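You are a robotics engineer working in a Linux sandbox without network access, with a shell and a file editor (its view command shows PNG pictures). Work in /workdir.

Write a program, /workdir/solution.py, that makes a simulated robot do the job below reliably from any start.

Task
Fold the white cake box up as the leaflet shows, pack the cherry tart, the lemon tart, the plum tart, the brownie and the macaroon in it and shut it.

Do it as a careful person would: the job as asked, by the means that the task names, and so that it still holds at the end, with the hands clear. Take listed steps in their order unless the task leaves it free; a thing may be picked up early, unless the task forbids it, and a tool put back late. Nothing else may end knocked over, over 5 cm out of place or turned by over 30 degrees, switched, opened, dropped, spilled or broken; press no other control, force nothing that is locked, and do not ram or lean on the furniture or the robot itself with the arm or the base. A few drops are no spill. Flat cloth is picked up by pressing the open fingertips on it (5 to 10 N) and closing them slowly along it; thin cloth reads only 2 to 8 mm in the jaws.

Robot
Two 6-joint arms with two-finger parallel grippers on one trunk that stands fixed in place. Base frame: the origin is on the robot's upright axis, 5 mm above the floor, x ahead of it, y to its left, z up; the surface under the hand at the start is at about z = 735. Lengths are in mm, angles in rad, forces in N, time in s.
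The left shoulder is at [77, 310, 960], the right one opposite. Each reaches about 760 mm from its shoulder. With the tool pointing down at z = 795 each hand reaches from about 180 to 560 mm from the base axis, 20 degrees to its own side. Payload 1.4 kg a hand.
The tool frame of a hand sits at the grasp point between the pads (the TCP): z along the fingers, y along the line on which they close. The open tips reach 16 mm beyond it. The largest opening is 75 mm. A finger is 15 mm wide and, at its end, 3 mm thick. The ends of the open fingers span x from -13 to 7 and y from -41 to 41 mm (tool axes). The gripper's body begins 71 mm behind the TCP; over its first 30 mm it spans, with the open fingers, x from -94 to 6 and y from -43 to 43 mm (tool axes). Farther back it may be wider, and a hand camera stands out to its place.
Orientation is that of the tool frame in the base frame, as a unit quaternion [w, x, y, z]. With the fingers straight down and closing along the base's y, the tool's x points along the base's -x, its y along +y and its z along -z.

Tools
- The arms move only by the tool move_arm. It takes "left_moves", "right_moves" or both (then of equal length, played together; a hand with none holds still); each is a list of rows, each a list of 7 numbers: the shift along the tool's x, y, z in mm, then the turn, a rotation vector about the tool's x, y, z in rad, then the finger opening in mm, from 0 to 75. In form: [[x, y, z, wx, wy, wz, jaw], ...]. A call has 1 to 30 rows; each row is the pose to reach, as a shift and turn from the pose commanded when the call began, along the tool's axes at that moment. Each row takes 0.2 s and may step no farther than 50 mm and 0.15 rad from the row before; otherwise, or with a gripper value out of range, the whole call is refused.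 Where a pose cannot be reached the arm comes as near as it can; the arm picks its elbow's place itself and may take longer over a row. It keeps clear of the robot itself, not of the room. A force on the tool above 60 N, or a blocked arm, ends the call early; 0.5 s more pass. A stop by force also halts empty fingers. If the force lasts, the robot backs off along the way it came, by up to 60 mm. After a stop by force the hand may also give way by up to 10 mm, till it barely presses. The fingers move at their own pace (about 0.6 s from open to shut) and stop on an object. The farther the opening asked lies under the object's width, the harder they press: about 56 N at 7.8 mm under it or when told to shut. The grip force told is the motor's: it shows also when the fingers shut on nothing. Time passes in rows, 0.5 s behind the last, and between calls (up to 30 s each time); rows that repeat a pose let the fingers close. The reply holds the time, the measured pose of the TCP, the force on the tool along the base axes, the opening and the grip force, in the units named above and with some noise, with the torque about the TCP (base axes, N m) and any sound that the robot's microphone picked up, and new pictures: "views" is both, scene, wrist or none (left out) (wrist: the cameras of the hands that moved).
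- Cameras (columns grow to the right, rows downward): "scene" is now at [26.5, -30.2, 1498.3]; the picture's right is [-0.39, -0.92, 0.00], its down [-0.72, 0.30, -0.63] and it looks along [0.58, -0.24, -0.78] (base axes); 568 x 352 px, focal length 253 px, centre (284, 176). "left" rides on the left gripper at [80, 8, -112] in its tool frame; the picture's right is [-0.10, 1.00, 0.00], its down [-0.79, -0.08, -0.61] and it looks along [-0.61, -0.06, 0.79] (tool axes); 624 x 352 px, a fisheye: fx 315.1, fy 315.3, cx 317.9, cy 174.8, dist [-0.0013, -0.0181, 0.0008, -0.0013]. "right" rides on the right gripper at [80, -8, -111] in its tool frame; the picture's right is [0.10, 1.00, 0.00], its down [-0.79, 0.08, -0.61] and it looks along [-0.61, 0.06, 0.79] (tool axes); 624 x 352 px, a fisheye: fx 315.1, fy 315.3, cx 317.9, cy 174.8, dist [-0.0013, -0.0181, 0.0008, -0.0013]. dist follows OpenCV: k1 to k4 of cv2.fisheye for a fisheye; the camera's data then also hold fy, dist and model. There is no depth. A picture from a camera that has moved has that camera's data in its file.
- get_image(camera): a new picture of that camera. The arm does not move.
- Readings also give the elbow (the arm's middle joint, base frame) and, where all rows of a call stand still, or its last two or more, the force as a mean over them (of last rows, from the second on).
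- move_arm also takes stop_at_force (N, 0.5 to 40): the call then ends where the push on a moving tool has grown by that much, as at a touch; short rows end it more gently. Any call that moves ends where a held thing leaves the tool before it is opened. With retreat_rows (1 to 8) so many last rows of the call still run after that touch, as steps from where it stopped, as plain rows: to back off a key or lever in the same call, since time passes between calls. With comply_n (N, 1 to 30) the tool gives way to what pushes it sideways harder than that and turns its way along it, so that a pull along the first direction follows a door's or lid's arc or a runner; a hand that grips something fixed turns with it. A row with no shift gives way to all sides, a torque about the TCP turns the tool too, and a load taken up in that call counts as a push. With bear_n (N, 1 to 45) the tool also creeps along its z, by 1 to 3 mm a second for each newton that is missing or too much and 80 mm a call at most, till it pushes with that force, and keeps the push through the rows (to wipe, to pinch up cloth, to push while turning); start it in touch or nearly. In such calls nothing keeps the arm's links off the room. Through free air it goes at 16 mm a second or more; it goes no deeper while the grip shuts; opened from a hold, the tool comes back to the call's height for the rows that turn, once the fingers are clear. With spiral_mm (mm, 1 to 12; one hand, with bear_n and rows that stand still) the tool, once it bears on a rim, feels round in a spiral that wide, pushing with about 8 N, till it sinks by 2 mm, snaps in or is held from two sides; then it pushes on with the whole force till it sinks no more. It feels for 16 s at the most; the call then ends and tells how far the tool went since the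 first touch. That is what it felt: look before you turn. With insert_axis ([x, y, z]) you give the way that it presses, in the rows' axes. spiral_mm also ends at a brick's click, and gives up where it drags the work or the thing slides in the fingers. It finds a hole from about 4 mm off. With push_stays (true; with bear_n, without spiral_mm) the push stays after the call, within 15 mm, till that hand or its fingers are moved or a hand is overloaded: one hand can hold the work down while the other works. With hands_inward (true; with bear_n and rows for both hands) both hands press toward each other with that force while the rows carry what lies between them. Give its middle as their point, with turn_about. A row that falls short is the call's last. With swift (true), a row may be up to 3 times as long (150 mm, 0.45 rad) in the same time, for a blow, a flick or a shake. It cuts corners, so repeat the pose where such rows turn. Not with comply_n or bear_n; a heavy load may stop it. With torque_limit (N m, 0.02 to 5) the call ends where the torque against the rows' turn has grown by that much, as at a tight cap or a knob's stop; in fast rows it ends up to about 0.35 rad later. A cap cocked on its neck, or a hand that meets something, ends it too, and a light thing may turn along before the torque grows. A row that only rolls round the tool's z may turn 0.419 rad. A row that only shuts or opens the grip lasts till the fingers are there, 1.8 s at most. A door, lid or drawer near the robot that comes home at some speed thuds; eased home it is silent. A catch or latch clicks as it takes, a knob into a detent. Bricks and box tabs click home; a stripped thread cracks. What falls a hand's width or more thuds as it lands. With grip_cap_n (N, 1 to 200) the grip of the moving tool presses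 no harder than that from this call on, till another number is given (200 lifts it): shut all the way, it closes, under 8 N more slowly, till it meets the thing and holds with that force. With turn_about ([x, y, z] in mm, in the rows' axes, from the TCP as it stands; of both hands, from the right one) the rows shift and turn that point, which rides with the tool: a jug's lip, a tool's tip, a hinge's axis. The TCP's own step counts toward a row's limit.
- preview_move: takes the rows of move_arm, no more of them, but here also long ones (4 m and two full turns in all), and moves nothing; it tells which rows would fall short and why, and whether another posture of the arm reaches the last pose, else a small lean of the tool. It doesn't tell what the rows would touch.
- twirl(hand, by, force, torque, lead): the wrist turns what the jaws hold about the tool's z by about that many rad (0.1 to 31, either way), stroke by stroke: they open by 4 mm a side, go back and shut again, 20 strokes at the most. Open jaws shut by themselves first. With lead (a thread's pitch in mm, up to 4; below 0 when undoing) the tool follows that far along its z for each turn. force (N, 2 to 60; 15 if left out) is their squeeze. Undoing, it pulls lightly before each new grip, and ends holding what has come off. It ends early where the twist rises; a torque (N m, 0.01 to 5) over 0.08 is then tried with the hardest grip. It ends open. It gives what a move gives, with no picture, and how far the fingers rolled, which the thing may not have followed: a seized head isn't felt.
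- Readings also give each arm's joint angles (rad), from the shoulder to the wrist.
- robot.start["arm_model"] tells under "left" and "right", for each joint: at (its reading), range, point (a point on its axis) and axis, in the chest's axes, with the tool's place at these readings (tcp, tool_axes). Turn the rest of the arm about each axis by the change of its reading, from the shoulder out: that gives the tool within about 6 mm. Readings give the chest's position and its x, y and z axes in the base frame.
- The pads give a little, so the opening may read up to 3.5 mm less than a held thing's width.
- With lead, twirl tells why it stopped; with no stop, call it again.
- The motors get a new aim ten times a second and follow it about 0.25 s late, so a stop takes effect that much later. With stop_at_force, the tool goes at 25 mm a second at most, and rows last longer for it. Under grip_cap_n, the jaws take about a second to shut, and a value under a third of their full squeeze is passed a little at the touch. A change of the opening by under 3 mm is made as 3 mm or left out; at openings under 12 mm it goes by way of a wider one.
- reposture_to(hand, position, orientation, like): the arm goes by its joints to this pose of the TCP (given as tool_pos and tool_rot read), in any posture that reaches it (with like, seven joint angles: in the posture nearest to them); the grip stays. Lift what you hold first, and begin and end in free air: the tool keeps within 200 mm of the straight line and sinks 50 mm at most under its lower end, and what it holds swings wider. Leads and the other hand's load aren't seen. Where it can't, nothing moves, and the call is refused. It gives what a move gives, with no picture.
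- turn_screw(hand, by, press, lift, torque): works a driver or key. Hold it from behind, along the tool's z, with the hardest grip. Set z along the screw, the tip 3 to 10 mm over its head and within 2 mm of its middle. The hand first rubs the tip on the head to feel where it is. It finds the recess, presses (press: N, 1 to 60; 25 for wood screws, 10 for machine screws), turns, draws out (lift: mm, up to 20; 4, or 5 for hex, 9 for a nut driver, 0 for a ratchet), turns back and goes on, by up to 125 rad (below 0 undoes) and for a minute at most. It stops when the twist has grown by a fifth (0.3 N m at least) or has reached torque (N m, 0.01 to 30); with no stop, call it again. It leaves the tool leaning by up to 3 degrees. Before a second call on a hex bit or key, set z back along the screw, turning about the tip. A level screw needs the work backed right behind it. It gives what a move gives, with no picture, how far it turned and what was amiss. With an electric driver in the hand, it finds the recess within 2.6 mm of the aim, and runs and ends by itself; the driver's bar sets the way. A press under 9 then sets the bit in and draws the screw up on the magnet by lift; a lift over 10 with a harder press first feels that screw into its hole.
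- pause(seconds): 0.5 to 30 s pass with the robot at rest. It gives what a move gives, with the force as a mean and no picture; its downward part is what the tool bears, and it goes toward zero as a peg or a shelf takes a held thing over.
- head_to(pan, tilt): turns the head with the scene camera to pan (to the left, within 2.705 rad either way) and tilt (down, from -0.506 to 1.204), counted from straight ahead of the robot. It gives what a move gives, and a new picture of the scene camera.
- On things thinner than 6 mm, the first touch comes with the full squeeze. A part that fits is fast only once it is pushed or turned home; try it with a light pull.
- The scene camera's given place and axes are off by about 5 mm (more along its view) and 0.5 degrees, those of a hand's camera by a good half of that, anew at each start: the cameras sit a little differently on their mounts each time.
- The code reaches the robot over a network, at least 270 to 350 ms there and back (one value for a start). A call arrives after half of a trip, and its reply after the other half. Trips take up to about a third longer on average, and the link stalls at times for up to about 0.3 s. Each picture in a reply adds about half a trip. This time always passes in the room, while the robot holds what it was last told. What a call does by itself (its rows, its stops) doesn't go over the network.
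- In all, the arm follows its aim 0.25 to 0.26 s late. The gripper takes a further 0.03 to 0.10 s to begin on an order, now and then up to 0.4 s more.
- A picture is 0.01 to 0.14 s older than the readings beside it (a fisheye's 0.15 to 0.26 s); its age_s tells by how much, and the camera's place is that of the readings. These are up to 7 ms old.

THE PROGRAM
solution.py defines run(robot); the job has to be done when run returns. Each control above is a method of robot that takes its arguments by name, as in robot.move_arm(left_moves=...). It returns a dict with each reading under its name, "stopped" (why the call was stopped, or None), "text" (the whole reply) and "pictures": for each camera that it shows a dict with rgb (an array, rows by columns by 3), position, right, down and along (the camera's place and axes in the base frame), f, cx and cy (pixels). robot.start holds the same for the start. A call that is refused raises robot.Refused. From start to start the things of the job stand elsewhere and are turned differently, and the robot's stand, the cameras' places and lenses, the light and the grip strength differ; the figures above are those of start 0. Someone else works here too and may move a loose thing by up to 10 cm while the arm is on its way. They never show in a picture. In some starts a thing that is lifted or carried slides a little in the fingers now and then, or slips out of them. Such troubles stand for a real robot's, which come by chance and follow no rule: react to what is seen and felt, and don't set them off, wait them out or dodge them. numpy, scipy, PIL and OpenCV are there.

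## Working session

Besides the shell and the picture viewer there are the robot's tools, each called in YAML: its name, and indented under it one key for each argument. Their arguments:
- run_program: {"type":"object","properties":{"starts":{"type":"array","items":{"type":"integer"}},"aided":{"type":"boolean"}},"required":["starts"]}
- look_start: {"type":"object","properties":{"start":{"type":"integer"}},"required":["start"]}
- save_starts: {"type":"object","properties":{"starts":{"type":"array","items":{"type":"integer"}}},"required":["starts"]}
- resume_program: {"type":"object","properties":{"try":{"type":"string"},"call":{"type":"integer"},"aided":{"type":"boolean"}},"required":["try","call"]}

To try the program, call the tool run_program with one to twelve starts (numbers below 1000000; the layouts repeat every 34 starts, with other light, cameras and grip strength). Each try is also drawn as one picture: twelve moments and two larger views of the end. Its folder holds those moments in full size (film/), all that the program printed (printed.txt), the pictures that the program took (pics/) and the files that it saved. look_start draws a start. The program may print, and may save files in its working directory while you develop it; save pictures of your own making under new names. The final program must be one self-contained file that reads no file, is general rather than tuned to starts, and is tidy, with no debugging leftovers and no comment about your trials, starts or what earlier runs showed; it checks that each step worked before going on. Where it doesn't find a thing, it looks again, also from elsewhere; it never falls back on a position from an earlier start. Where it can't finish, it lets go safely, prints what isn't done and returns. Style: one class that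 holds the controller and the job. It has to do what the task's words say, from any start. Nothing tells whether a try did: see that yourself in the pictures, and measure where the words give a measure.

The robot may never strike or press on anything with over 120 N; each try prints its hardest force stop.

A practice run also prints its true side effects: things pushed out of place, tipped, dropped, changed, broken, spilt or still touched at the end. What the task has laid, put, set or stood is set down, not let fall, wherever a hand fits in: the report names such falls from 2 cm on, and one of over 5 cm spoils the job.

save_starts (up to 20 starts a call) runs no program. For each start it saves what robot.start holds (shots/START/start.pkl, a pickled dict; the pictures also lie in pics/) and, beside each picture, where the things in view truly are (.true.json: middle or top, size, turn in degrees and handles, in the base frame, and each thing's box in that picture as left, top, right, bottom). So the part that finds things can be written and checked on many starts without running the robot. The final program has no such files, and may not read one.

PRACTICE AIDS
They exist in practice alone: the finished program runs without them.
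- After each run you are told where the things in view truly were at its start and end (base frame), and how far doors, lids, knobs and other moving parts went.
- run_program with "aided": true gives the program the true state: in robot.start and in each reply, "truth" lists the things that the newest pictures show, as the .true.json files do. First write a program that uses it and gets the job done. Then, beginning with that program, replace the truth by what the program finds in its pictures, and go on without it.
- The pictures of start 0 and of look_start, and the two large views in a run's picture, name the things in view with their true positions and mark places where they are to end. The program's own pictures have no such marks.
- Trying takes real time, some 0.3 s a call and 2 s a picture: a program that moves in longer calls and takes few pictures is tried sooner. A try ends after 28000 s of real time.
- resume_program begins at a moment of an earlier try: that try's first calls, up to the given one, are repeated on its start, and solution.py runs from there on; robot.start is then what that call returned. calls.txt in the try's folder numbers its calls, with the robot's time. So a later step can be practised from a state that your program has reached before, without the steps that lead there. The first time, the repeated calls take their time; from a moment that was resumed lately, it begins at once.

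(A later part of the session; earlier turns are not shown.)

```bash
cd /workdir && ls dev && wc -l dev/p*.py && cat dev/p0_head.py
```

```text
an1.py
an2.py
an3.py
an4.py
an5.py
an6.py
an_arms.py
base0.py
bx.py
cam.py
dbg.py
e_ear.py
e_part.py
e_roll.py
e_x.py
earsim.py
exp.py
exp1.py
exp_arms.py
exp_click.py
exp_horn.py
exp_lift.py
exp_lift2.py
exp_pack.py
exp_roll.py
exp_shut.py
exp_stroke.py
exp_stroke2.py
exp_tuck.py
fake.py
fk.sh
jt.py
kin.py
lib.py
logs.py
lp.py
mk.sh
mont.py
nt.sh
old
old_p1.txt
ortho.py
ov.py
p0_head.py
p1_arm.py
p2_see.py
p3_survey.py
p4_fold.py
p5_plan.py
p6_pack.py
p7_shut.py
p8_job.py
part.sh
pd.py
pd2.py
pd3.py
reach.py
sm.sh
st_bend.py
t_drag.py
t_pack.py
t_see.py
t_shut.py
tab.py
tab2.py
tips.py
tr.py
vis.py
   306 dev/p0_head.py
   319 dev/p1_arm.py
   279 dev/p2_see.py
    92 dev/p3_survey.py
   407 dev/p4_fold.py
   164 dev/p5_plan.py
   198 dev/p6_pack.py
   109 dev/p7_shut.py
    66 dev/p8_job.py
    20 dev/pd.py
    43 dev/pd2.py
    17 dev/pd3.py
  2020 total
"""Folds the cake box as its leaflet shows, packs the five pastries in it and shuts it.

Lengths are in mm and poses are 4x4 matrices. The box frame has its origin on the table under the
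middle of the box's floor, u towards the box's right side, v towards its back and z up.
"""
import re
from collections import namedtuple
from contextlib import suppress
from functools import partial
from itertools import product

import cv2
import numpy as np
from scipy.spatial import ConvexHull
from scipy.spatial.distance import cdist
from scipy.spatial.transform import Rotation

HANDS = ('left', 'right')
OTHER = {'left': 'right', 'right': 'left'}
UP = np.array([0., 0., 1.])


def rotation(vector):
    return cv2.Rodrigues(np.asarray(vector, float))[0]


def rotvec(matrix):
    return Rotation.from_matrix(matrix).as_rotvec()


def unit(v):
    v = np.asarray(v, float)
    return v / (np.linalg.norm(v, axis=-1, keepdims=True) + 1e-12)


def about(axis, degrees):
    return rotation(unit(axis) * np.radians(degrees))


def pose(R=np.eye(3), p=(0, 0, 0)):
    M = np.eye(4)
    M[:3, :3], M[:3, 3] = R, p
    return M


def inverse(M):
    return pose(M[:3, :3].T, -M[:3, :3].T @ M[:3, 3])


def apply(M, points):
    return np.asarray(points, float) @ M[:3, :3].T + M[:3, 3]


def nudged(M, twist):
    """The pose shifted by twist[:3] and turned on the spot by twist[3:]."""
    return pose(rotation(twist[3:]) @ M[:3, :3], M[:3, 3] + twist[:3])


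def gap(A, B):
    """The twist that nudges pose A into pose B."""
    return np.r_[B[:3, 3] - A[:3, 3], rotvec(B[:3, :3] @ A[:3, :3].T)]


def inside(polygon, points):
    a = np.asarray(polygon, float)
    b = np.roll(a, -1, 0)
    x, y = points[:, 0, None], points[:, 1, None]
    cross = (b[:, 0] - a[:, 0]) * (y - a[:, 1]) / (b[:, 1] - a[:, 1] + 1e-12) + a[:, 0]
    return (((a[:, 1] > y) != (b[:, 1] > y)) & (x < cross)).sum(1) % 2 == 1


def project(picture, points):
    """Pixels of points that are given in the camera's own frame."""
    x, y, z = points[..., 0], points[..., 1], points[..., 2]
    if picture.get('model') == 'fisheye':
        r = np.hypot(x, y) + 1e-9
        angle = np.arctan2(r, z)
        scale = angle * np.polyval([*picture['dist'][::-1], 1], np.minimum(angle, 1.4) ** 2) / r
    else:
        scale = 1 / np.maximum(z, 1.)
    return np.stack([picture['cx'] + picture['f'] * scale * x,
                     picture['cy'] + picture.get('fy', picture['f']) * scale * y], -1)


def rays(picture, pixels):
    """Unit rays through pixels, in the camera's own frame."""
    pixels = np.asarray(pixels, float)
    x = (pixels[..., 0] - picture['cx']) / picture['f']
    y = (pixels[..., 1] - picture['cy']) / picture.get('fy', picture['f'])
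    if picture.get('model') != 'fisheye':
        return unit(np.stack([x, y, np.ones_like(x)], -1))
    angle = r = np.hypot(x, y) + 1e-9
    for _ in range(6):
        angle = r / np.polyval([*picture['dist'][::-1], 1], angle ** 2)
    return np.stack([np.sin(angle) * x / r, np.sin(angle) * y / r, np.cos(angle)], -1)


def sample(image, pixels):
    pixels = np.asarray(pixels, np.float32)
    return cv2.remap(image, pixels[..., 0], pixels[..., 1], cv2.INTER_LINEAR, borderMode=cv2.BORDER_REPLICATE)


def corners(low, high):
    return np.array([[x, y, z] for x in (low[0], high[0]) for y in (low[1], high[1]) for z in (low[2], high[2])], float)


def filled(vertices):
    """Points along the edges of a convex body."""
    pairs = np.unique(np.sort(ConvexHull(vertices).simplices[:, [[0, 1], [1, 2], [2, 0]]].reshape(-1, 2)), axis=0)
    return np.unique(np.vstack([np.linspace(a, b, int(np.linalg.norm(b - a) / 18) + 2) for a, b in vertices[pairs]]), axis=0)


def finer(path, parts):
    """The path with each leg cut into parts."""
    path = np.array(path, float)
    return np.vstack([path[:1], *np.linspace(path[:-1], path[1:], parts + 1, axis=1)[:, 1:]])


def polar(radius, degrees):
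    return radius * np.array([np.cos(np.radians(degrees)), np.sin(np.radians(degrees))])


def wrapped(radians):
    return (radians + np.pi) % (2 * np.pi) - np.pi


# A grid of places (x, y) on and around the table, CELL apart.
CELL = 4.
GRID = np.stack(np.meshgrid(np.arange(0, 1100, CELL), np.arange(-900, 760, CELL), indexing='ij'), -1)


def cells(points):
    """Column and row of places in the grid."""
    return (np.asarray(points)[..., 1::-1] - GRID[0, 0, ::-1]) / CELL


def disc(radius):
    return cv2.getStructuringElement(cv2.MORPH_ELLIPSE, (2 * radius + 1,) * 2)


def grown(mask, radius):
    return cv2.dilate(mask.astype(np.uint8), disc(radius)) > 0


def opened(mask, radius):
    return grown(~grown(~mask, radius), radius)


def depth(mask):
    """For each cell of the grid how far it lies inside the mask."""
    inner, outer = (cv2.distanceTransform(part.astype(np.uint8), cv2.DIST_L2, 5) for part in (mask, ~mask))
    return CELL * (inner - outer)


def largest_patch(mask):
    count, labels = cv2.connectedComponents(mask.astype(np.uint8))
    return mask & (labels == np.bincount(labels.ravel(), mask.ravel(), count).argmax())


def convex(mask):
    if not mask.any():
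        return mask
    return cv2.fillConvexPoly(mask.astype(np.uint8), cv2.convexHull(np.argwhere(mask)[:, ::-1].astype(np.int32)), 1) > 0


def beyond_edge(score):
    """The cells beyond the straight line that cuts the most negative score off the near side of the grid."""
    def cut(degrees):
        steps = ((GRID @ polar(1, degrees) + 900) / CELL).astype(int)
        total = np.cumsum(np.bincount(steps.ravel(), score.ravel()))
        return total.min(), steps > total.argmin()

    return min(map(cut, range(-50, 51)), key=lambda option: option[0])[1]


def blank_panels():
    """name: (parent, point on the crease, direction away from the crease, outline), on the flat blank."""
    def both(half):
        return half + [(-u, v) for u, v in half[::-1]]

    panels = {
        'floor': (None, None, None, both([(96.5, -86.5), (96.5, 86.5)])),
        'front': ('floor', (0, -86.5), (0, -1), both([(97.7, -127.7), (97.7, -86.5)])),
        'top': ('front', (0, -127.7), (0, -1), both([(93.7, -134.5), (93.7, -127.7)])),
        'inner': ('top', (0, -134.5), (0, -1), both([(37.5, -173.4), (37.5, -176.1), (72, -176.1), (72, -173.4),
                                                     (91.7, -173.4), (93, -134.5)])),
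        'back': ('floor', (0, 86.5), (0, 1), both([(96.5, 86.5), (96.5, 127.5)])),
        'lid': ('back', (0, 127.5), (0, 1), both([(92.3, 127.5), (92.3, 290.5)])),
        'flap': ('lid', (0, 290.5), (0, 1), both([(86.2, 290.5), (75.2, 323.5)]))}
    for name, s in (('R', 1), ('L', -1)):
        def mirrored(points):
            return [(s * u, v) for u, v in points][::s]

        panels['side' + name] = ('floor', (s * 96.5, 0), (s, 0), mirrored(
            [(96.5, -83.2), (137.5, -83.2), (137.5, 83.2), (96.5, 83.2)]))
        panels['fear' + name] = ('side' + name, (s * 117, -83.2), (0, -1), mirrored(
            [(99.8, -135.3), (124.3, -135.3), (135.4, -117.5), (135.4, -83.2), (99.8, -83.2)]))
        panels['bear' + name] = ('side' + name, (s * 117, 83.2), (0, 1), mirrored(
            [(99.5, 83.2), (135.4, 83.2), (135.4, 112.7), (124.3, 130.8), (99.5, 130.8)]))
        panels['wing' + name] = ('lid', (s * 92.3, 209), (s, 0), mirrored(
            [(92.3, 132), (102, 135.8), (111, 145.2), (118.3, 155.8), (124.8, 170), (124.8, 271), (92.3, 284)]))
    return panels


CARD = 3.
PANELS = blank_panels()
NAMES = list(PANELS)
LENGTH = {name: ((np.array(outline) - point) @ away).max() for name, (_, point, away, outline) in PANELS.items() if point}
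LENGTH['inner'] = 39.
SLOTS = [[(s * 36.5, -77.6), (s * 72.8, -77.6), (s * 72.8, -81.4), (s * 36.5, -81.4)][::s] for s in (1, -1)]


def turned_body(*rings, sides=16):
    """Points round a body, from its rings (radius, height)."""
    return np.array([[*polar(radius, (k + .5) * 360 / sides), z] for radius, z in rings for k in range(sides)])


# For each pastry its width, its body and the part of it that shows its own colour.
Pastry = namedtuple('Pastry', 'width body face')
TART = Pastry(46, turned_body((19, 0), (23, 20)), turned_body((17, 20)))
PASTRIES = {'cherry tart': TART, 'lemon tart': TART, 'plum tart': TART,
            'brownie': Pastry(40, *[turned_body((28, 0), (28, 24), sides=4)] * 2),
            'macaroon': Pastry(42, *[turned_body((20, 0), (21, 6), (18, 16), (10, 23), (1, 25))] * 2)}

# The thickness of their board, the height at which they are carried, and places (u, v) for them in the box.
BOARD, CARRY = 12., 62.
BERTHS = [(-49, 38), (-49, -32), (49, 38), (49, -32), (0, 3), (0, 44), (0, -38), (-56, 3), (56, 3)]

# Colours against the white card's, as logarithms of red to green, green to blue and brightness: means and spreads.
COLOURS = {'cherry tart': ((1.1, 0, -1.2), (.3, .27, .35)),
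           'lemon tart': ((.19, 1.2, -.5), (.06, .27, .35)),
           'plum tart': ((.48, -.4, -1.1), (.15, .25, .35)),
           'brownie': ((.25, .1, -1.15), (.05, .06, .35)),
           'macaroon': ((.13, .24, -.1), (.045, .05, .3)),
           'crust': ((.23, .48, -.4), (.05, .1, .35)),
           'board': ((.29, .33, -.75), (.055, .09, .35)),
           'table': ((-.25, .1, -.7), (.12, .08, .45)),
           'grey': ((0, 0, -.5), (.04, .05, .7))}
IN_GLARE = {'cherry tart': ('plum tart', 'brownie'), 'plum tart': ('brownie',), 'lemon tart': ('macaroon',)}

# The right arm at zero angles, from the chest; the left one is its mirror image.
AXIS_POINTS = np.array([[60, -300, 0], [80, -300, 0], [80, -300, 264], [20, -300, 509], [20, -300, 583],
                        [20, -300, 583]], float)
AXES = np.array([[0, 0, 1], [0, 1, 0], [0, 1, 0], [0, 1, 0], [1, 0, 0], [0, 1, 0]], float)
TOOL = pose(about([1, 0, 0], -90), [64, -133.7, 583])
MIRROR = {'right': np.eye(4), 'left': np.diag([1., -1, 1, 1])}
SHOULDER = {hand: apply(MIRROR[hand], AXIS_POINTS[0]) for hand in HANDS}
SPAN = np.array([[-2.58, -1.53, .3, -1.535, .04, -2.055], [3.01, 2.05, 3.05, 1.535, 3.1, 2.055]])
STIFFNESS = np.array([68, 68, 68, 8.5, 8.5, 8.5]) * 1000
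MOST_GIVE = .35
JOINT_LAG = np.array([.005, .011, .010, .008, .008, .008])

# In the tool frame: one finger with the jaws shut, the rest of the hand, and the end of the fingers.
FINGER = np.array([[6.5, 0, 16], [6.5, 2.5, 16], [-5.5, 0, 16], [-5.5, 2.5, 16], [7, 0, -66], [7, 25, -66],
                   [7, 25, -50], [7, 8, -12], [-56, 0, -36], [-56, 20, -40], [-94, 0, -55], [-94, 25, -55]], float)
BODY = [corners((-94, -45, -100), (7, 45, -62)), corners((-78, -34, -190), (-10, 34, -100)),
        corners((-10, -22, -126), (95, 22, -98))]
FILLED = [filled(part) for part in [FINGER] + BODY]
TIP = np.array([.5, 0, 16])

# A waypoint: true pose, jaw opening, the push to exert there (force and moment) and speed in mm a second.
Way = namedtuple('Way', 'pose jaw push speed', defaults=(None, np.zeros(6), None))

# How a hand stands to a crease: which way round, where along it, and how far it leans to its camera's side.
Stance = namedtuple('Stance', 'hand flip along pitch')

# How a hand presses on the card: where in the box frame, with what heading, and how far it leans to its camera's side.
Hold = namedtuple('Hold', 'hand u v heading pitch')

# How a hand holds a pastry: the place of its foot, the way the fingers point, how far they lean and fall short of its middle.
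Grasp = namedtuple('Grasp', 'x y z heading pitch short')

# A stroke presses this hard, or firmly (N), and rolls this far. A crease keeps the share SET of what it was bent beyond
# FLEX. A flap counts as flat below FLAT, and its edge slides on a finger beyond STEEP (degrees).
PRESS, FIRM, TILT, SET, FLEX, FLAT, STEEP = 24., 35., 32., .62, 14., 8., 96.

# For each kind of flap the angle to bend it to, and the angle at which it has to rest afterwards.
FOLDS = {'side': (163, 77), 'top': (135, 52), 'front': (84, 26), 'wing': (158, 80), 'flap': (112, 48)}

# Angles and spreads of the creases that the locked front wall holds.
LOCKED = {'front': (89, 1), 'top': (81, 1), 'inner': (98, 1), 'sideR': (88.5, 1), 'sideL': (88.5, 1), 'fearR': (90, 1), 'fearL': (90, 1)}

# Angles from which to start looking for a panel that hangs on another one of unknown angle.
GUESSES = {'inner': (0, 30, 57, 99), 'lid': (0, 15, 30, 45, 60, 95)}

# Room to spare for a hand: no more than AMPLE is looked for, and with less than ENOUGH the box is moved.
AMPLE, ENOUGH = 20., 4.

# Where the hands wait, and the place of the box (x, y, yaw) at which both arms reach best round it.
PARKED = {hand: Way(pose(np.diag([-1., 1, -1]), [250, y, 1000]), 75.) for hand, y in zip(HANDS, (480, -480))}
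WORKPLACE = np.array([415, -75, np.radians(185)])

# A step of the job and the creases that it bends: plan() gives its room and how the hands stand, do() takes the latter.
Step = namedtuple('Step', 'what creases plan do')

# Layout of the filter's state: the box's pose, each arm's joint offsets and remaining pose error,
# the scene camera's pose error and the angles of the creases (degrees).
BOX, PLACE = slice(0, 6), [0, 1, 5]
OFFSETS = {'left': slice(6, 12), 'right': slice(18, 24)}
SLACK = {'left': slice(12, 18), 'right': slice(24, 30), 'scene': slice(30, 36)}
CREASE = {name: 35 + i for i, name in enumerate(NAMES) if i}
SLACK_SD = np.array([1.5, 1.5, 1.5, .006, .006, .006])


class Trouble(Exception):
    """A step that could not be done."""
```

```bash
cd /workdir && cat dev/p4_fold.py
```

```text
    # ------------------------------------------------------------------ placing fingers at a crease

    def crease(self, name, along=0.):
        """A frame on the underside of a panel's crease: x along it, y away from the parent, z up from the parent."""
        parent, point, away, _ = PANELS[name]
        R = np.array([[away[1], -away[0], 0], [*away, 0], UP]).T
        return self.box() @ self.panel_poses()[parent] @ pose(R, [*point, 0]) @ pose(p=[along, 0, 0])

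    @staticmethod
    def fingertip(frame, stance, point, tilt, jaw, force=(0, 0), offset=0.):
        """The end of the fingers at a point (out, up) from a crease, exerting a force (out, up) there.

        The jaws close across the crease, and the tilt raises the outer finger. The offset tells how far
        outward from the middle of the jaws the point lies.
        """
        R = about([1, 0, 0], tilt)
        point, force = np.array([stance.along, *point]), frame[:3, 1:3] @ force
        M = (frame @ pose(R @ about([0, 1, 0], -stance.flip * stance.pitch), point + .1 * abs(stance.pitch) * R[:, 2])
             @ pose(np.diag([-stance.flip, stance.flip, -1.]), [0, -offset, 0]) @ pose(p=-TIP))
        return Way(M, float(np.clip(jaw, 0, 75)), np.r_[force, np.cross(apply(frame, point) - M[:3, 3], force)])

    def astride(self, frame, stance, inset, tilt, jaw, height=0., press=0.):
        """The inner fingertip on the card inside a crease, the outer one beyond it."""
        return self.fingertip(frame, stance, (-inset - 2.5, CARD + height), tilt, jaw, (0, -press), -jaw / 2 - 2.5)

    @staticmethod
    def stances(hands, alongs, pitches):
        """All stances of these kinds, those from early in each list first."""
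        stances = [Stance(*kind) for kind in product(hands, (1, -1), alongs, pitches)]
        return sorted(stances, key=lambda s: 3 * hands.index(s.hand) + .7 * alongs.index(s.along) + 2 * pitches.index(s.pitch))

    def hover(self, hand, make):
        """Brings a hand to the waypoint that make() gives and looks, till the box is seen to have stayed."""
        for _ in range(4):
            way = make()
            self.see(self.travel(hand, way.pose, way.jaw, hold=2, views='both', grip=200))
            if np.linalg.norm(gap(way.pose, make().pose) * [1, 1, .3, 100, 100, 100]) < 15:
                return
        raise Trouble('the box keeps moving')

    # ------------------------------------------------------------------ bending a flap against a braced finger

    def profile(self, name):
        """Length and angle of a flap out to the corner that a finger takes; how far out and up the flap reaches."""
        poses = self.panel_poses()
        to_crease = inverse(self.crease(name)) @ self.box()
        chain = {'top': ('top', 'inner'), 'front': ('front', 'top', 'inner')}.get(name, (name,))
        ends = [apply(to_crease @ poses[part], [*(np.add(PANELS[part][1], LENGTH[part] * np.array(PANELS[part][2]))), CARD / 2])
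                for part in chain]
        y, z = ends[int(name == 'top' or name == 'front' and self.angle(name) < FLAT)][1:] - [0, CARD / 2]
        return np.hypot(y, z), np.degrees(np.arctan2(z, y)), max(0., *(end[1] for end in ends)), max(end[2] for end in ends)

    @staticmethod
    def stroke(length, inset, start, target):
        """Tilts, jaw openings and flap angles of a stroke.

        The hand first rolls the flap up without sliding on its edge; if the flap is then steep enough
        to slide, the jaws close on to the target.
        """
        def edge(angle, tilt):
            """The opening at which the outer finger touches the flap, and how far up the finger its edge lies."""
            root = polar(CARD / 2, angle - 90 - tilt) + polar(inset + 2.5, -tilt) + polar(CARD / 2, -90 - tilt)
            end = root + polar(length, angle - tilt)
            at_tip = root[0] + (end[0] - root[0]) * np.clip(-root[1] / (end[1] - root[1] + 1e-9), 0, 1)
            return max(end[0], at_tip if angle > 90 else 0) - 2.5, end[1]

        first = -np.degrees(np.arctan2(CARD, length + inset + 6)) if start < FLAT else 0.
        path, angle, grip = [], start, edge(start, first)[1]
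        for tilt in np.linspace(first, TILT, 9):
            while angle < min(target, 88 + tilt) and edge(angle + .5, tilt)[1] <= grip:
                angle += .5
            path.append((tilt, edge(angle, tilt)[0], angle))
        if angle > STEEP:
            path += [(TILT, edge(step, TILT)[0], step) for step in np.linspace(angle, target, int(abs(target - angle) / 9) + 2)[1:]]
        return path

    def flap_stance(self, name):
        frame, points = self.crease(name), self.obstacles(box=False)

        def room(stance):
            at = partial(self.astride, frame, stance, 36)
            ways = [self.astride(frame, stance, 22, -4, 75, press=FIRM if self.failures % 2 else PRESS),
                    at(TILT, 18, press=PRESS), at(TILT, 60, press=PRESS), at(0, 75, 75)]
            return self.room(stance.hand, ways, points)

        alongs = {'side': (0, -25, 25, -50, 50), 'wing': (0, -25, 25), 'flap': (0, -25, 25)}.get(name[:4], (0,))
        return self.roomiest(self.stances(('right', 'left'), alongs, (0, 12, 22, -12)), room)

    def side_stance(self, pick):
        """Of the sides still to be folded, the one that pick (max or min) takes by its room."""
        names = sorted(('sideR', 'sideL'), key=self.angle)
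        plans = {name: self.flap_stance(name) for name in names[:1 + int(self.angle(names[1]) < 74)]}
        name = pick(sorted(plans, reverse=True), key=lambda each: min(plans[each][0], AMPLE))
        return plans[name][0], (name, plans[name][1])

    def balance(self, hand, at, tilt):
        """Rolls the pressing hand till both fingertips bear on what is under them."""
        step, last = 1.8, 0
        for _ in range(6):
            force, moment = self.reading[hand + '_ft_force'][2], 1000 * np.array(self.reading[hand + '_moment'])
            axis = unit(gap(at(0, 75).pose, at(10, 75).pose)[3:])
            off = moment @ axis / (75 * max(force, 10)) + .07
            step /= 2 if off * last < 0 else 1
            if abs(off) < .2 or step < .5:
                break
            tilt, last = tilt + step * np.clip(off, -.6, .6), off
            self.move(**{hand: [at(tilt, 75, press=PRESS)]}, hold=1)
        return tilt

    def bend(self, name, stance, target, firm=FIRM):
        """One stroke on a flap, which stays held. Returns the angle planned and the maker of the waypoints.

        A flat flap is lifted by friction on its edge alone, so that takes a firm press and a harder pinch.
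        """
        def plan():
            length, start, extent, height = self.profile(name)
            inset = min(48. if name == 'front' else 36., 68 - extent)
            path = self.stroke(length, inset, max(0., start), target + start - self.angle(name))
            at = partial(self.astride, self.crease(name), stance, inset)
            return path, at, at(0, 75, max(height + 20, 58))

        def pressing(*posture):
            firmer = (at(*posture, press=press) for press in np.arange(firm * flat, PRESS, -2))
            return next((way for way in firmer if self.off_trunk(hand, way) > 2), at(*posture, press=PRESS))

        hand, flat = stance.hand, self.angle(name) < FLAT
        if np.linalg.norm(gap(self.goal[hand].pose, plan()[2].pose) * [1, 1, .3, 100, 100, 100]) > 25:
            self.hover(hand, lambda: plan()[2])
        path, at, above = plan()
        tilt = 1.3 * path[0][0]
        ways = [above, at(tilt, 75, 5), at(tilt, 75, -1)._replace(speed=30), at(tilt, 75, press=PRESS)]
        ways = [way._replace(speed=way.speed or 100) for way in ways]
        if tilt:
            self.move(**{hand: ways}, hold=1)
            tilt, ways = self.balance(hand, at, tilt), []
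        _, last_jaw, last_angle = path[-1]
        reached = last_angle - path[0][2] + self.angle(name)
        through = reached > target - 3
        ways.append(pressing(tilt, 75))
        grip = max(19., -.63 * ways[-1].push[2]) if flat else 13
        for k, (step, jaw, angle) in enumerate([(tilt, *path[0][1:])] * 5 + path[1:]):
            pinch = jaw - (12 + min(step, 16) / 2 if flat else 9) * (angle < last_angle - 5 or not through)
            ways.append(pressing(step, 75 if flat and k < 5 else jaw)._replace(jaw=float(np.clip(pinch, last_jaw * through, 75))))
        self.move(**{hand: ways}, speed=45, hold=8 if through else 1, grip=float(grip))
        return reached, at

    def unbend(self, hand, at, height):
        """Lets a bent flap go, rises and takes pictures."""
        jaw = self.reading[hand + '_gripper_width']
        ways = [at(TILT - 4, min(jaw + 15, 75), press=PRESS), at(TILT / 2, min(max(jaw + 15, 65), 75), press=PRESS / 2),
                at(0, 75, press=8), at(0, 75, 3), at(0, 75, height)]
        return self.move(**{hand: ways}, speed=90, hold=2, grip=200, views='both')

    def fold_flap(self, name, stance):
        """Strokes a flap till it is seen to rest steeply enough."""
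        target, enough = FOLDS[name.rstrip('RL')]
        self.calibrate(stance.hand)
        self.park(OTHER[stance.hand])
        for count in range(7):
            if self.angle(name) < enough and (count < 3 or self.angle(name) > 4):
                reached, at = self.bend(name, stance, target, FIRM + 4 * min(count, 2))
                reply = self.unbend(stance.hand, at, 90 if name == 'front' else 65)
                self.loosen(**{name: (max(self.angle(name), SET * (min(reached, 145) - FLEX)), 8)})
                self.see(reply, name)
        if self.angle(name) < enough:
            raise Trouble('a flap springs back too far')

    # ------------------------------------------------------------------ holding the card down

    def holding(self, hold, height=0., press=0.):
        """Both open fingertips on the card, or at a height above it."""
        frame = self.box() @ pose(about(UP, hold.heading), [hold.u, hold.v, CARD])
        return self.fingertip(frame, Stance(hold.hand, -1, 0, hold.pitch), (0, height), 0, 75, (0, -press))

    def hold_down(self, hold):
        at = partial(self.holding, hold)
        self.hover(hold.hand, lambda: at(65))
        self.move(**{hold.hand: [at(65), at(6), at(-1)._replace(speed=30), at(0, PRESS)]}, speed=100, hold=1)

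    def lift_off(self, hand):
        """Stops pressing, opens the jaws if they grip, and parks the hand."""
        way, width = self.goal[hand], self.reading[hand + '_gripper_width']
        jaw = min(width + 18, 75.) if width > 3 else way.jaw
        if way.push.any() or jaw > way.jaw + 3:
            self.move(**{hand: [way._replace(jaw=jaw), way._replace(jaw=jaw, push=way.push / 6), Way(way.pose, jaw)]}, hold=1)
        self.park(hand)

    # ------------------------------------------------------------------ the ears

    def ear_ways(self, name, stance):
        """The back of the inner finger hooks the ear round, the jaws pinch it to its side wall and let it go."""
        side = PANELS[name][0]
        frame, sense = self.crease(side), -np.prod(np.sign(PANELS[name][1]))
        flare = LENGTH[side] * np.cos(np.radians(np.clip(self.angle(side), 75, 90)))

        def at(inner, outer, beyond, height=12):
            return self.astride(frame, stance._replace(along=sense * (83.2 + beyond)), inner, 0, inner + outer, height)

        pinch, end = 6.5 if name.startswith('bear') else 22.5, 52 - .3 * stance.pitch
        path = finer([(-17 - flare, 29 + flare, end), (2 - flare, 10 + flare, end), (16, 10 + flare, end - 6),
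                      (28, 10 + flare, end - 21), (33, 9 + flare, 5), (28, 4, -18), (pinch, 1.5, -28)], 3)
        away = finer([path[-1], (30, 2, -24), (52, 2, -20)], 3)
        return (at(*path[0], 62), [at(*point) for point in path],
                [at(*point) for point in away] + [at(52, 16, -20), at(52, 16, -20, 62), at(37, 38, 5, 75)])

    def ear_stances(self, name):
        """A stance at the ear for one hand, and a hold on the card for the other."""
        points, ways, holds = self.obstacles(box=False), {}, {}
        aside = -45 * np.sign(PANELS[name][1][0])
        places = {'left': (-60, -115) if name.startswith('bear') else (-162,),
                  'right': (190,) if name.startswith('bear') else (60, 115)}
        for hand, heading in zip(HANDS, (-90, 90)):
            options = [Hold(hand, u, v, heading + turn, pitch)
                       for pitch, u, v, turn in product((38, 25), (0, aside), places[hand], (0, -30, 30)) if v > -160 or not turn]
            holds[OTHER[hand]] = options
        alone, chosen = {}, {}

        def hold_room(stance, hold):
            held = self.holding(hold, 0, PRESS)
            if hold not in alone:
                alone[hold] = self.room(hold.hand, [held, self.holding(hold, 65)], points)
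            return min(alone[hold], self.room(stance.hand, ways[stance], points, held) - 8) if alone[hold] > 0 else alone[hold]

        def room(stance):
            above, sweep, away = self.ear_ways(name, stance)
            ways[stance] = [away[-3], away[-1], *sweep[::6], above]
            least = self.room(stance.hand, ways[stance], points)
            if least > 0:
                least, chosen[stance] = self.roomiest(holds[stance.hand], partial(hold_room, stance))
            return least

        least, stance = self.roomiest(self.stances(('right', 'left'), [0], (20, 30, 10)), room)
        return least, (chosen.get(stance), stance)

    def fold_ear(self, name, choice):
        hold, stance = choice
        hand, enough = stance.hand, 85 if name.startswith('bear') else 66
        for each in HANDS:
            self.calibrate(each)
        self.park(hand)
        self.hold_down(hold)
        for _ in range(3):
            if self.angle(name) < enough:
                self.hover(hand, lambda: self.ear_ways(name, stance)[0])
                above, sweep, away = self.ear_ways(name, stance)
                self.move(**{hand: [above] + sweep}, speed=60, hold=5, grip=10)
                reply = self.move(**{hand: away}, speed=80, hold=2, grip=200, views='both')
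                self.loosen(**{name: (enough + 8, 8)})
                self.see(reply, PANELS[name][0], name)
        if self.angle(name) < enough:
            raise Trouble('an ear springs back too far')
        self.park(hand)
        self.lift_off(hold.hand)

    # ------------------------------------------------------------------ the front wall

    def roll_ways(self, stance):
        """With the outer fingertip braced at the front wall's foot, the inner one levels the inner wall and rolls it over."""
        frame = self.crease('front')

        def at(lean, jaw, foot=(4, 0), force=(0, 0)):
            return self.fingertip(frame, stance, foot, -lean, jaw, force, jaw / 2 + 2.5)

        level = [at(62, 60, (32, 8)), at(62, 60, (8, 1)), at(62, 60, force=(-5, -8)),
                 *(at(*point, force=(-12, -12)) for point in finer([(62, 60), (51, 57), (42, 60)], 3)), at(42, 60, force=(-8, -20))]
        path = finer([(42, 60), (35, 54), (30, 47), (26, 39), (22, 31), (17, 23)], 3)
        return at(56, 60, (62, 40)), level, [at(*point, force=(-5, -30)) for point in path]

    def upright(self, stance):
        """The room and the stance for the same hand when it stands upright over the front wall."""
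        return self.roomiest([stance._replace(pitch=stance.pitch + more) for more in (0, 8, 16, 24)], lambda option: min(
            self.ease(stance.hand, self.fingertip(self.crease('front'), option, (-4, z), 0, 40)) for z in (4, 70)))

    def roll_stances(self):
        """Stances of the hand that holds the front wall up and of the one that rolls the inner wall over."""
        frame, points = self.crease('front'), self.obstacles(box=False)

        def room(pair):
            holder, roller = pair
            at = partial(self.astride, frame, holder, 34)
            held = at(TILT + 4, 52, press=PRESS)
            least = self.room(holder.hand, [held, at(0, 75, press=PRESS), at(0, 75, 90)], points)
            if least < 0:
                return least
            above, _, roll = self.roll_ways(roller)
            return min(least, self.room(roller.hand, [above, *roll[::5]], points, held), self.upright(roller)[0])

        return self.roomiest([(holder, roller) for roller in self.stances(['left'], (45, -45), (0, 12, 24))
                              for holder in self.stances(['right'], [-50 * np.sign(roller.along)], (12, 0, 22))], room)

    def roll_down(self, holder, roller):
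        """One hand holds the front wall up while the other rolls the inner wall down over the ears, and stays there."""
        hand = roller.hand
        self.park(hand)
        _, held = self.bend('front', holder, FOLDS['front'][0])
        self.loosen(front=(82, 6), fearR=(93, 6), fearL=(93, 6))
        above = self.roll_ways(roller)[0]
        self.see(self.travel(hand, above.pose, above.jaw, hold=2, views='both'), 'front', 'top')
        if self.angle('front') < 68:
            raise Trouble('the front wall is not held up')
        above, level, roll = self.roll_ways(roller)
        back = partial(self.astride, self.crease('front'), holder, 48, TILT)
        rep(self,'left','front',*WATCH)
        self.move(**{hand: [above] + level}, speed=60, hold=1); rep(self,'left','front',*WATCH)
        self.move(**{holder.hand: [held(TILT, 66, press=PRESS), held(TILT, 66, press=3), held(TILT, 70, 2), back(75, 2),
                                   back(75, press=PRESS), back(60, press=PRESS)]}, speed=50, hold=2, grip=10); rep(self,'left','front',*WATCH)
        for _ in range(3):
            self.move(**{hand: roll}, speed=45, hold=3, grip=40); rep(self,'left','front',*WATCH)
            if self.reading[hand + '_gripper_width'] < roll[-1].jaw + 6:
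                break
            self.move(**{hand: roll[::-2] + level[:-3:-1]}, speed=45, hold=3); rep(self,'left','front',*WATCH)
        else:
            self.move(**{hand: level[::-1]}, speed=60)
            raise Trouble('the inner wall jams on the ears')
        self.move(**{hand: [roll[-1]._replace(push=roll[-1].push / 3)],
                     holder.hand: [*[back(75, press=PRESS)] * 3, back(75, press=6), back(75, 4), held(TILT, 75, 70)]}, speed=80); rep(self,'left','front',*WATCH)
        self.loosen(**LOCKED)
        self.park(holder.hand)

    def squeeze_home(self, stance):
        """The jaws squeeze and rock the double wall till its tabs are over their slots, then ease off and draw them down.

        While they squeeze hard, the fingertips stay well above the inner wall's foot, where they would get caught.
        """
        def at(height, tilt, jaw, press=0., out=-3.4):
            return self.fingertip(frame, stance, (out, height), tilt, jaw, (0, -press))

        hand, frame = stance.hand, self.crease('front')
        self.move(**{hand: [*[at(13, -2, 36, out=-14)] * 4, at(13, -2, 0)]}, speed=70, hold=6, grip=200); rep(self,'left','front',*WATCH)
        for _ in range(3):
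            if self.reading[hand + '_gripper_width'] > 9.5:
                rocking = ((-7, 5), (-7, 5), (0, 15), (10, 20), (10, 20), (10, 20), (0, 5))
                self.move(**{hand: [at(13, tilt, 0, press) for tilt, press in rocking]}, speed=45, hold=1); rep(self,'left','front',*WATCH)
        for press in (3, 12, 24):
            if self.clicks < 2:
                self.move(**{hand: [at(13 - press / 3, 1, 0, press)]}, hold=4, grip=1); rep(self,'left','front',*WATCH)
        ways = [*[at(7, 0, 0)] * 2, *[at(9, 0, 40)] * 4, at(70, 0, 40)]
        self.see(self.move(**{hand: ways}, speed=80, hold=2, grip=9, views='both'), 'front', 'inner'); rep(self,'left','front',*WATCH)

    def double_wall(self, pair):
        """Rolls the inner wall down, if it is not, and locks its tabs in the floor."""
        def over(height):
            return self.fingertip(self.crease('front'), stance, (-12, height), 0, 50)

        holder, roller = pair
        stance = self.upright(roller)[1]
        if self.clicks < 2:
            if self.angle('front') + self.angle('top') + self.angle('inner') > 245:
                self.park(holder.hand)
                self.hover(roller.hand, lambda: over(70))
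                self.move(**{roller.hand: [over(70), over(13)]}, speed=80)
            else:
                self.roll_down(holder, roller)
            self.squeeze_home(stance)
        if self.clicks < 2:
            raise Trouble('the tabs did not click home')
        self.loosen(**LOCKED)
        self.rims = self.rim_points(locked=True)

    # ------------------------------------------------------------------ the back wall

    def raise_ways(self, wing, stance):
        """A hand takes the lid by a wing, swings it up about the back crease, lets it back to where it rests and leaves."""
        hinge, frame = self.crease('back'), self.crease(wing)

        def at(angle, lift=0., jaw=0., height=11.):
            swung = hinge @ pose(about([1, 0, 0], max(0., angle - self.angle('back')))) @ inverse(hinge) @ frame
            return self.fingertip(swung, stance, (0, height), 0, jaw, (0, lift))

        swing = finer([(0, 0), (12, 7), (28, 7), (56, 4), (85, 4), (85, 4), (60, 2), (35, 0)], 3)
        return [at(0, 0, 40, 62), at(0, 0, 40), *[at(0)] * 5], [at(*point) for point in swing], [*[at(35, 0, 36)] * 4, at(35, 0, 36, 70)]

    def raise_stances(self):
        """A hold on the floor for the left hand, and a wing with a stance at it for the right one."""
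        points, chosen = self.obstacles(box=False), {}

        def room(option):
            take, swing, leave = self.raise_ways(*option)
            least = self.room('right', [take[0], *swing[::6], leave[-1]], points)
            if least > 0:
                aside = -30 * np.sign(PANELS[option[0]][1][0])
                holds = [Hold('left', aside, v, heading, pitch) for v in (40, 25) for pitch in (30, 38) for heading in (-90, -60, -120)]
                own, chosen[option] = self.roomiest(holds, lambda hold: self.room(
                    'left', [self.holding(hold, 0, PRESS)], points, swing[12]) if self.ease('left', self.holding(hold, 65)) > 0 else -1)
                least = min(least, own)
            return least

        options = [(wing, Stance('right', flip, 9 * side, flip * side * backward))
                   for backward in (33, 24) for wing, side in (('wingR', 1), ('wingL', -1)) for flip in (1, -1)]
        least, option = self.roomiest(options, room)
        return least, (chosen.get(option), option)

    def raise_back(self, choice):
        hold, option = choice
        self.park('right')
        self.hold_down(hold)
        self.hover('right', lambda: self.raise_ways(*option)[0][0])
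        take, swing, leave = self.raise_ways(*option)
        self.move(right=take + swing, speed=60, grip=30)
        reply = self.move(right=leave, speed=80, hold=2, grip=200, views='both')
        self.loosen(back=(35, 8))
        self.see(reply, 'back')
        if self.angle('back') + self.angle('lid') < 27:
            raise Trouble('the back wall did not come up')
        self.park('right')
        self.lift_off('left')
```

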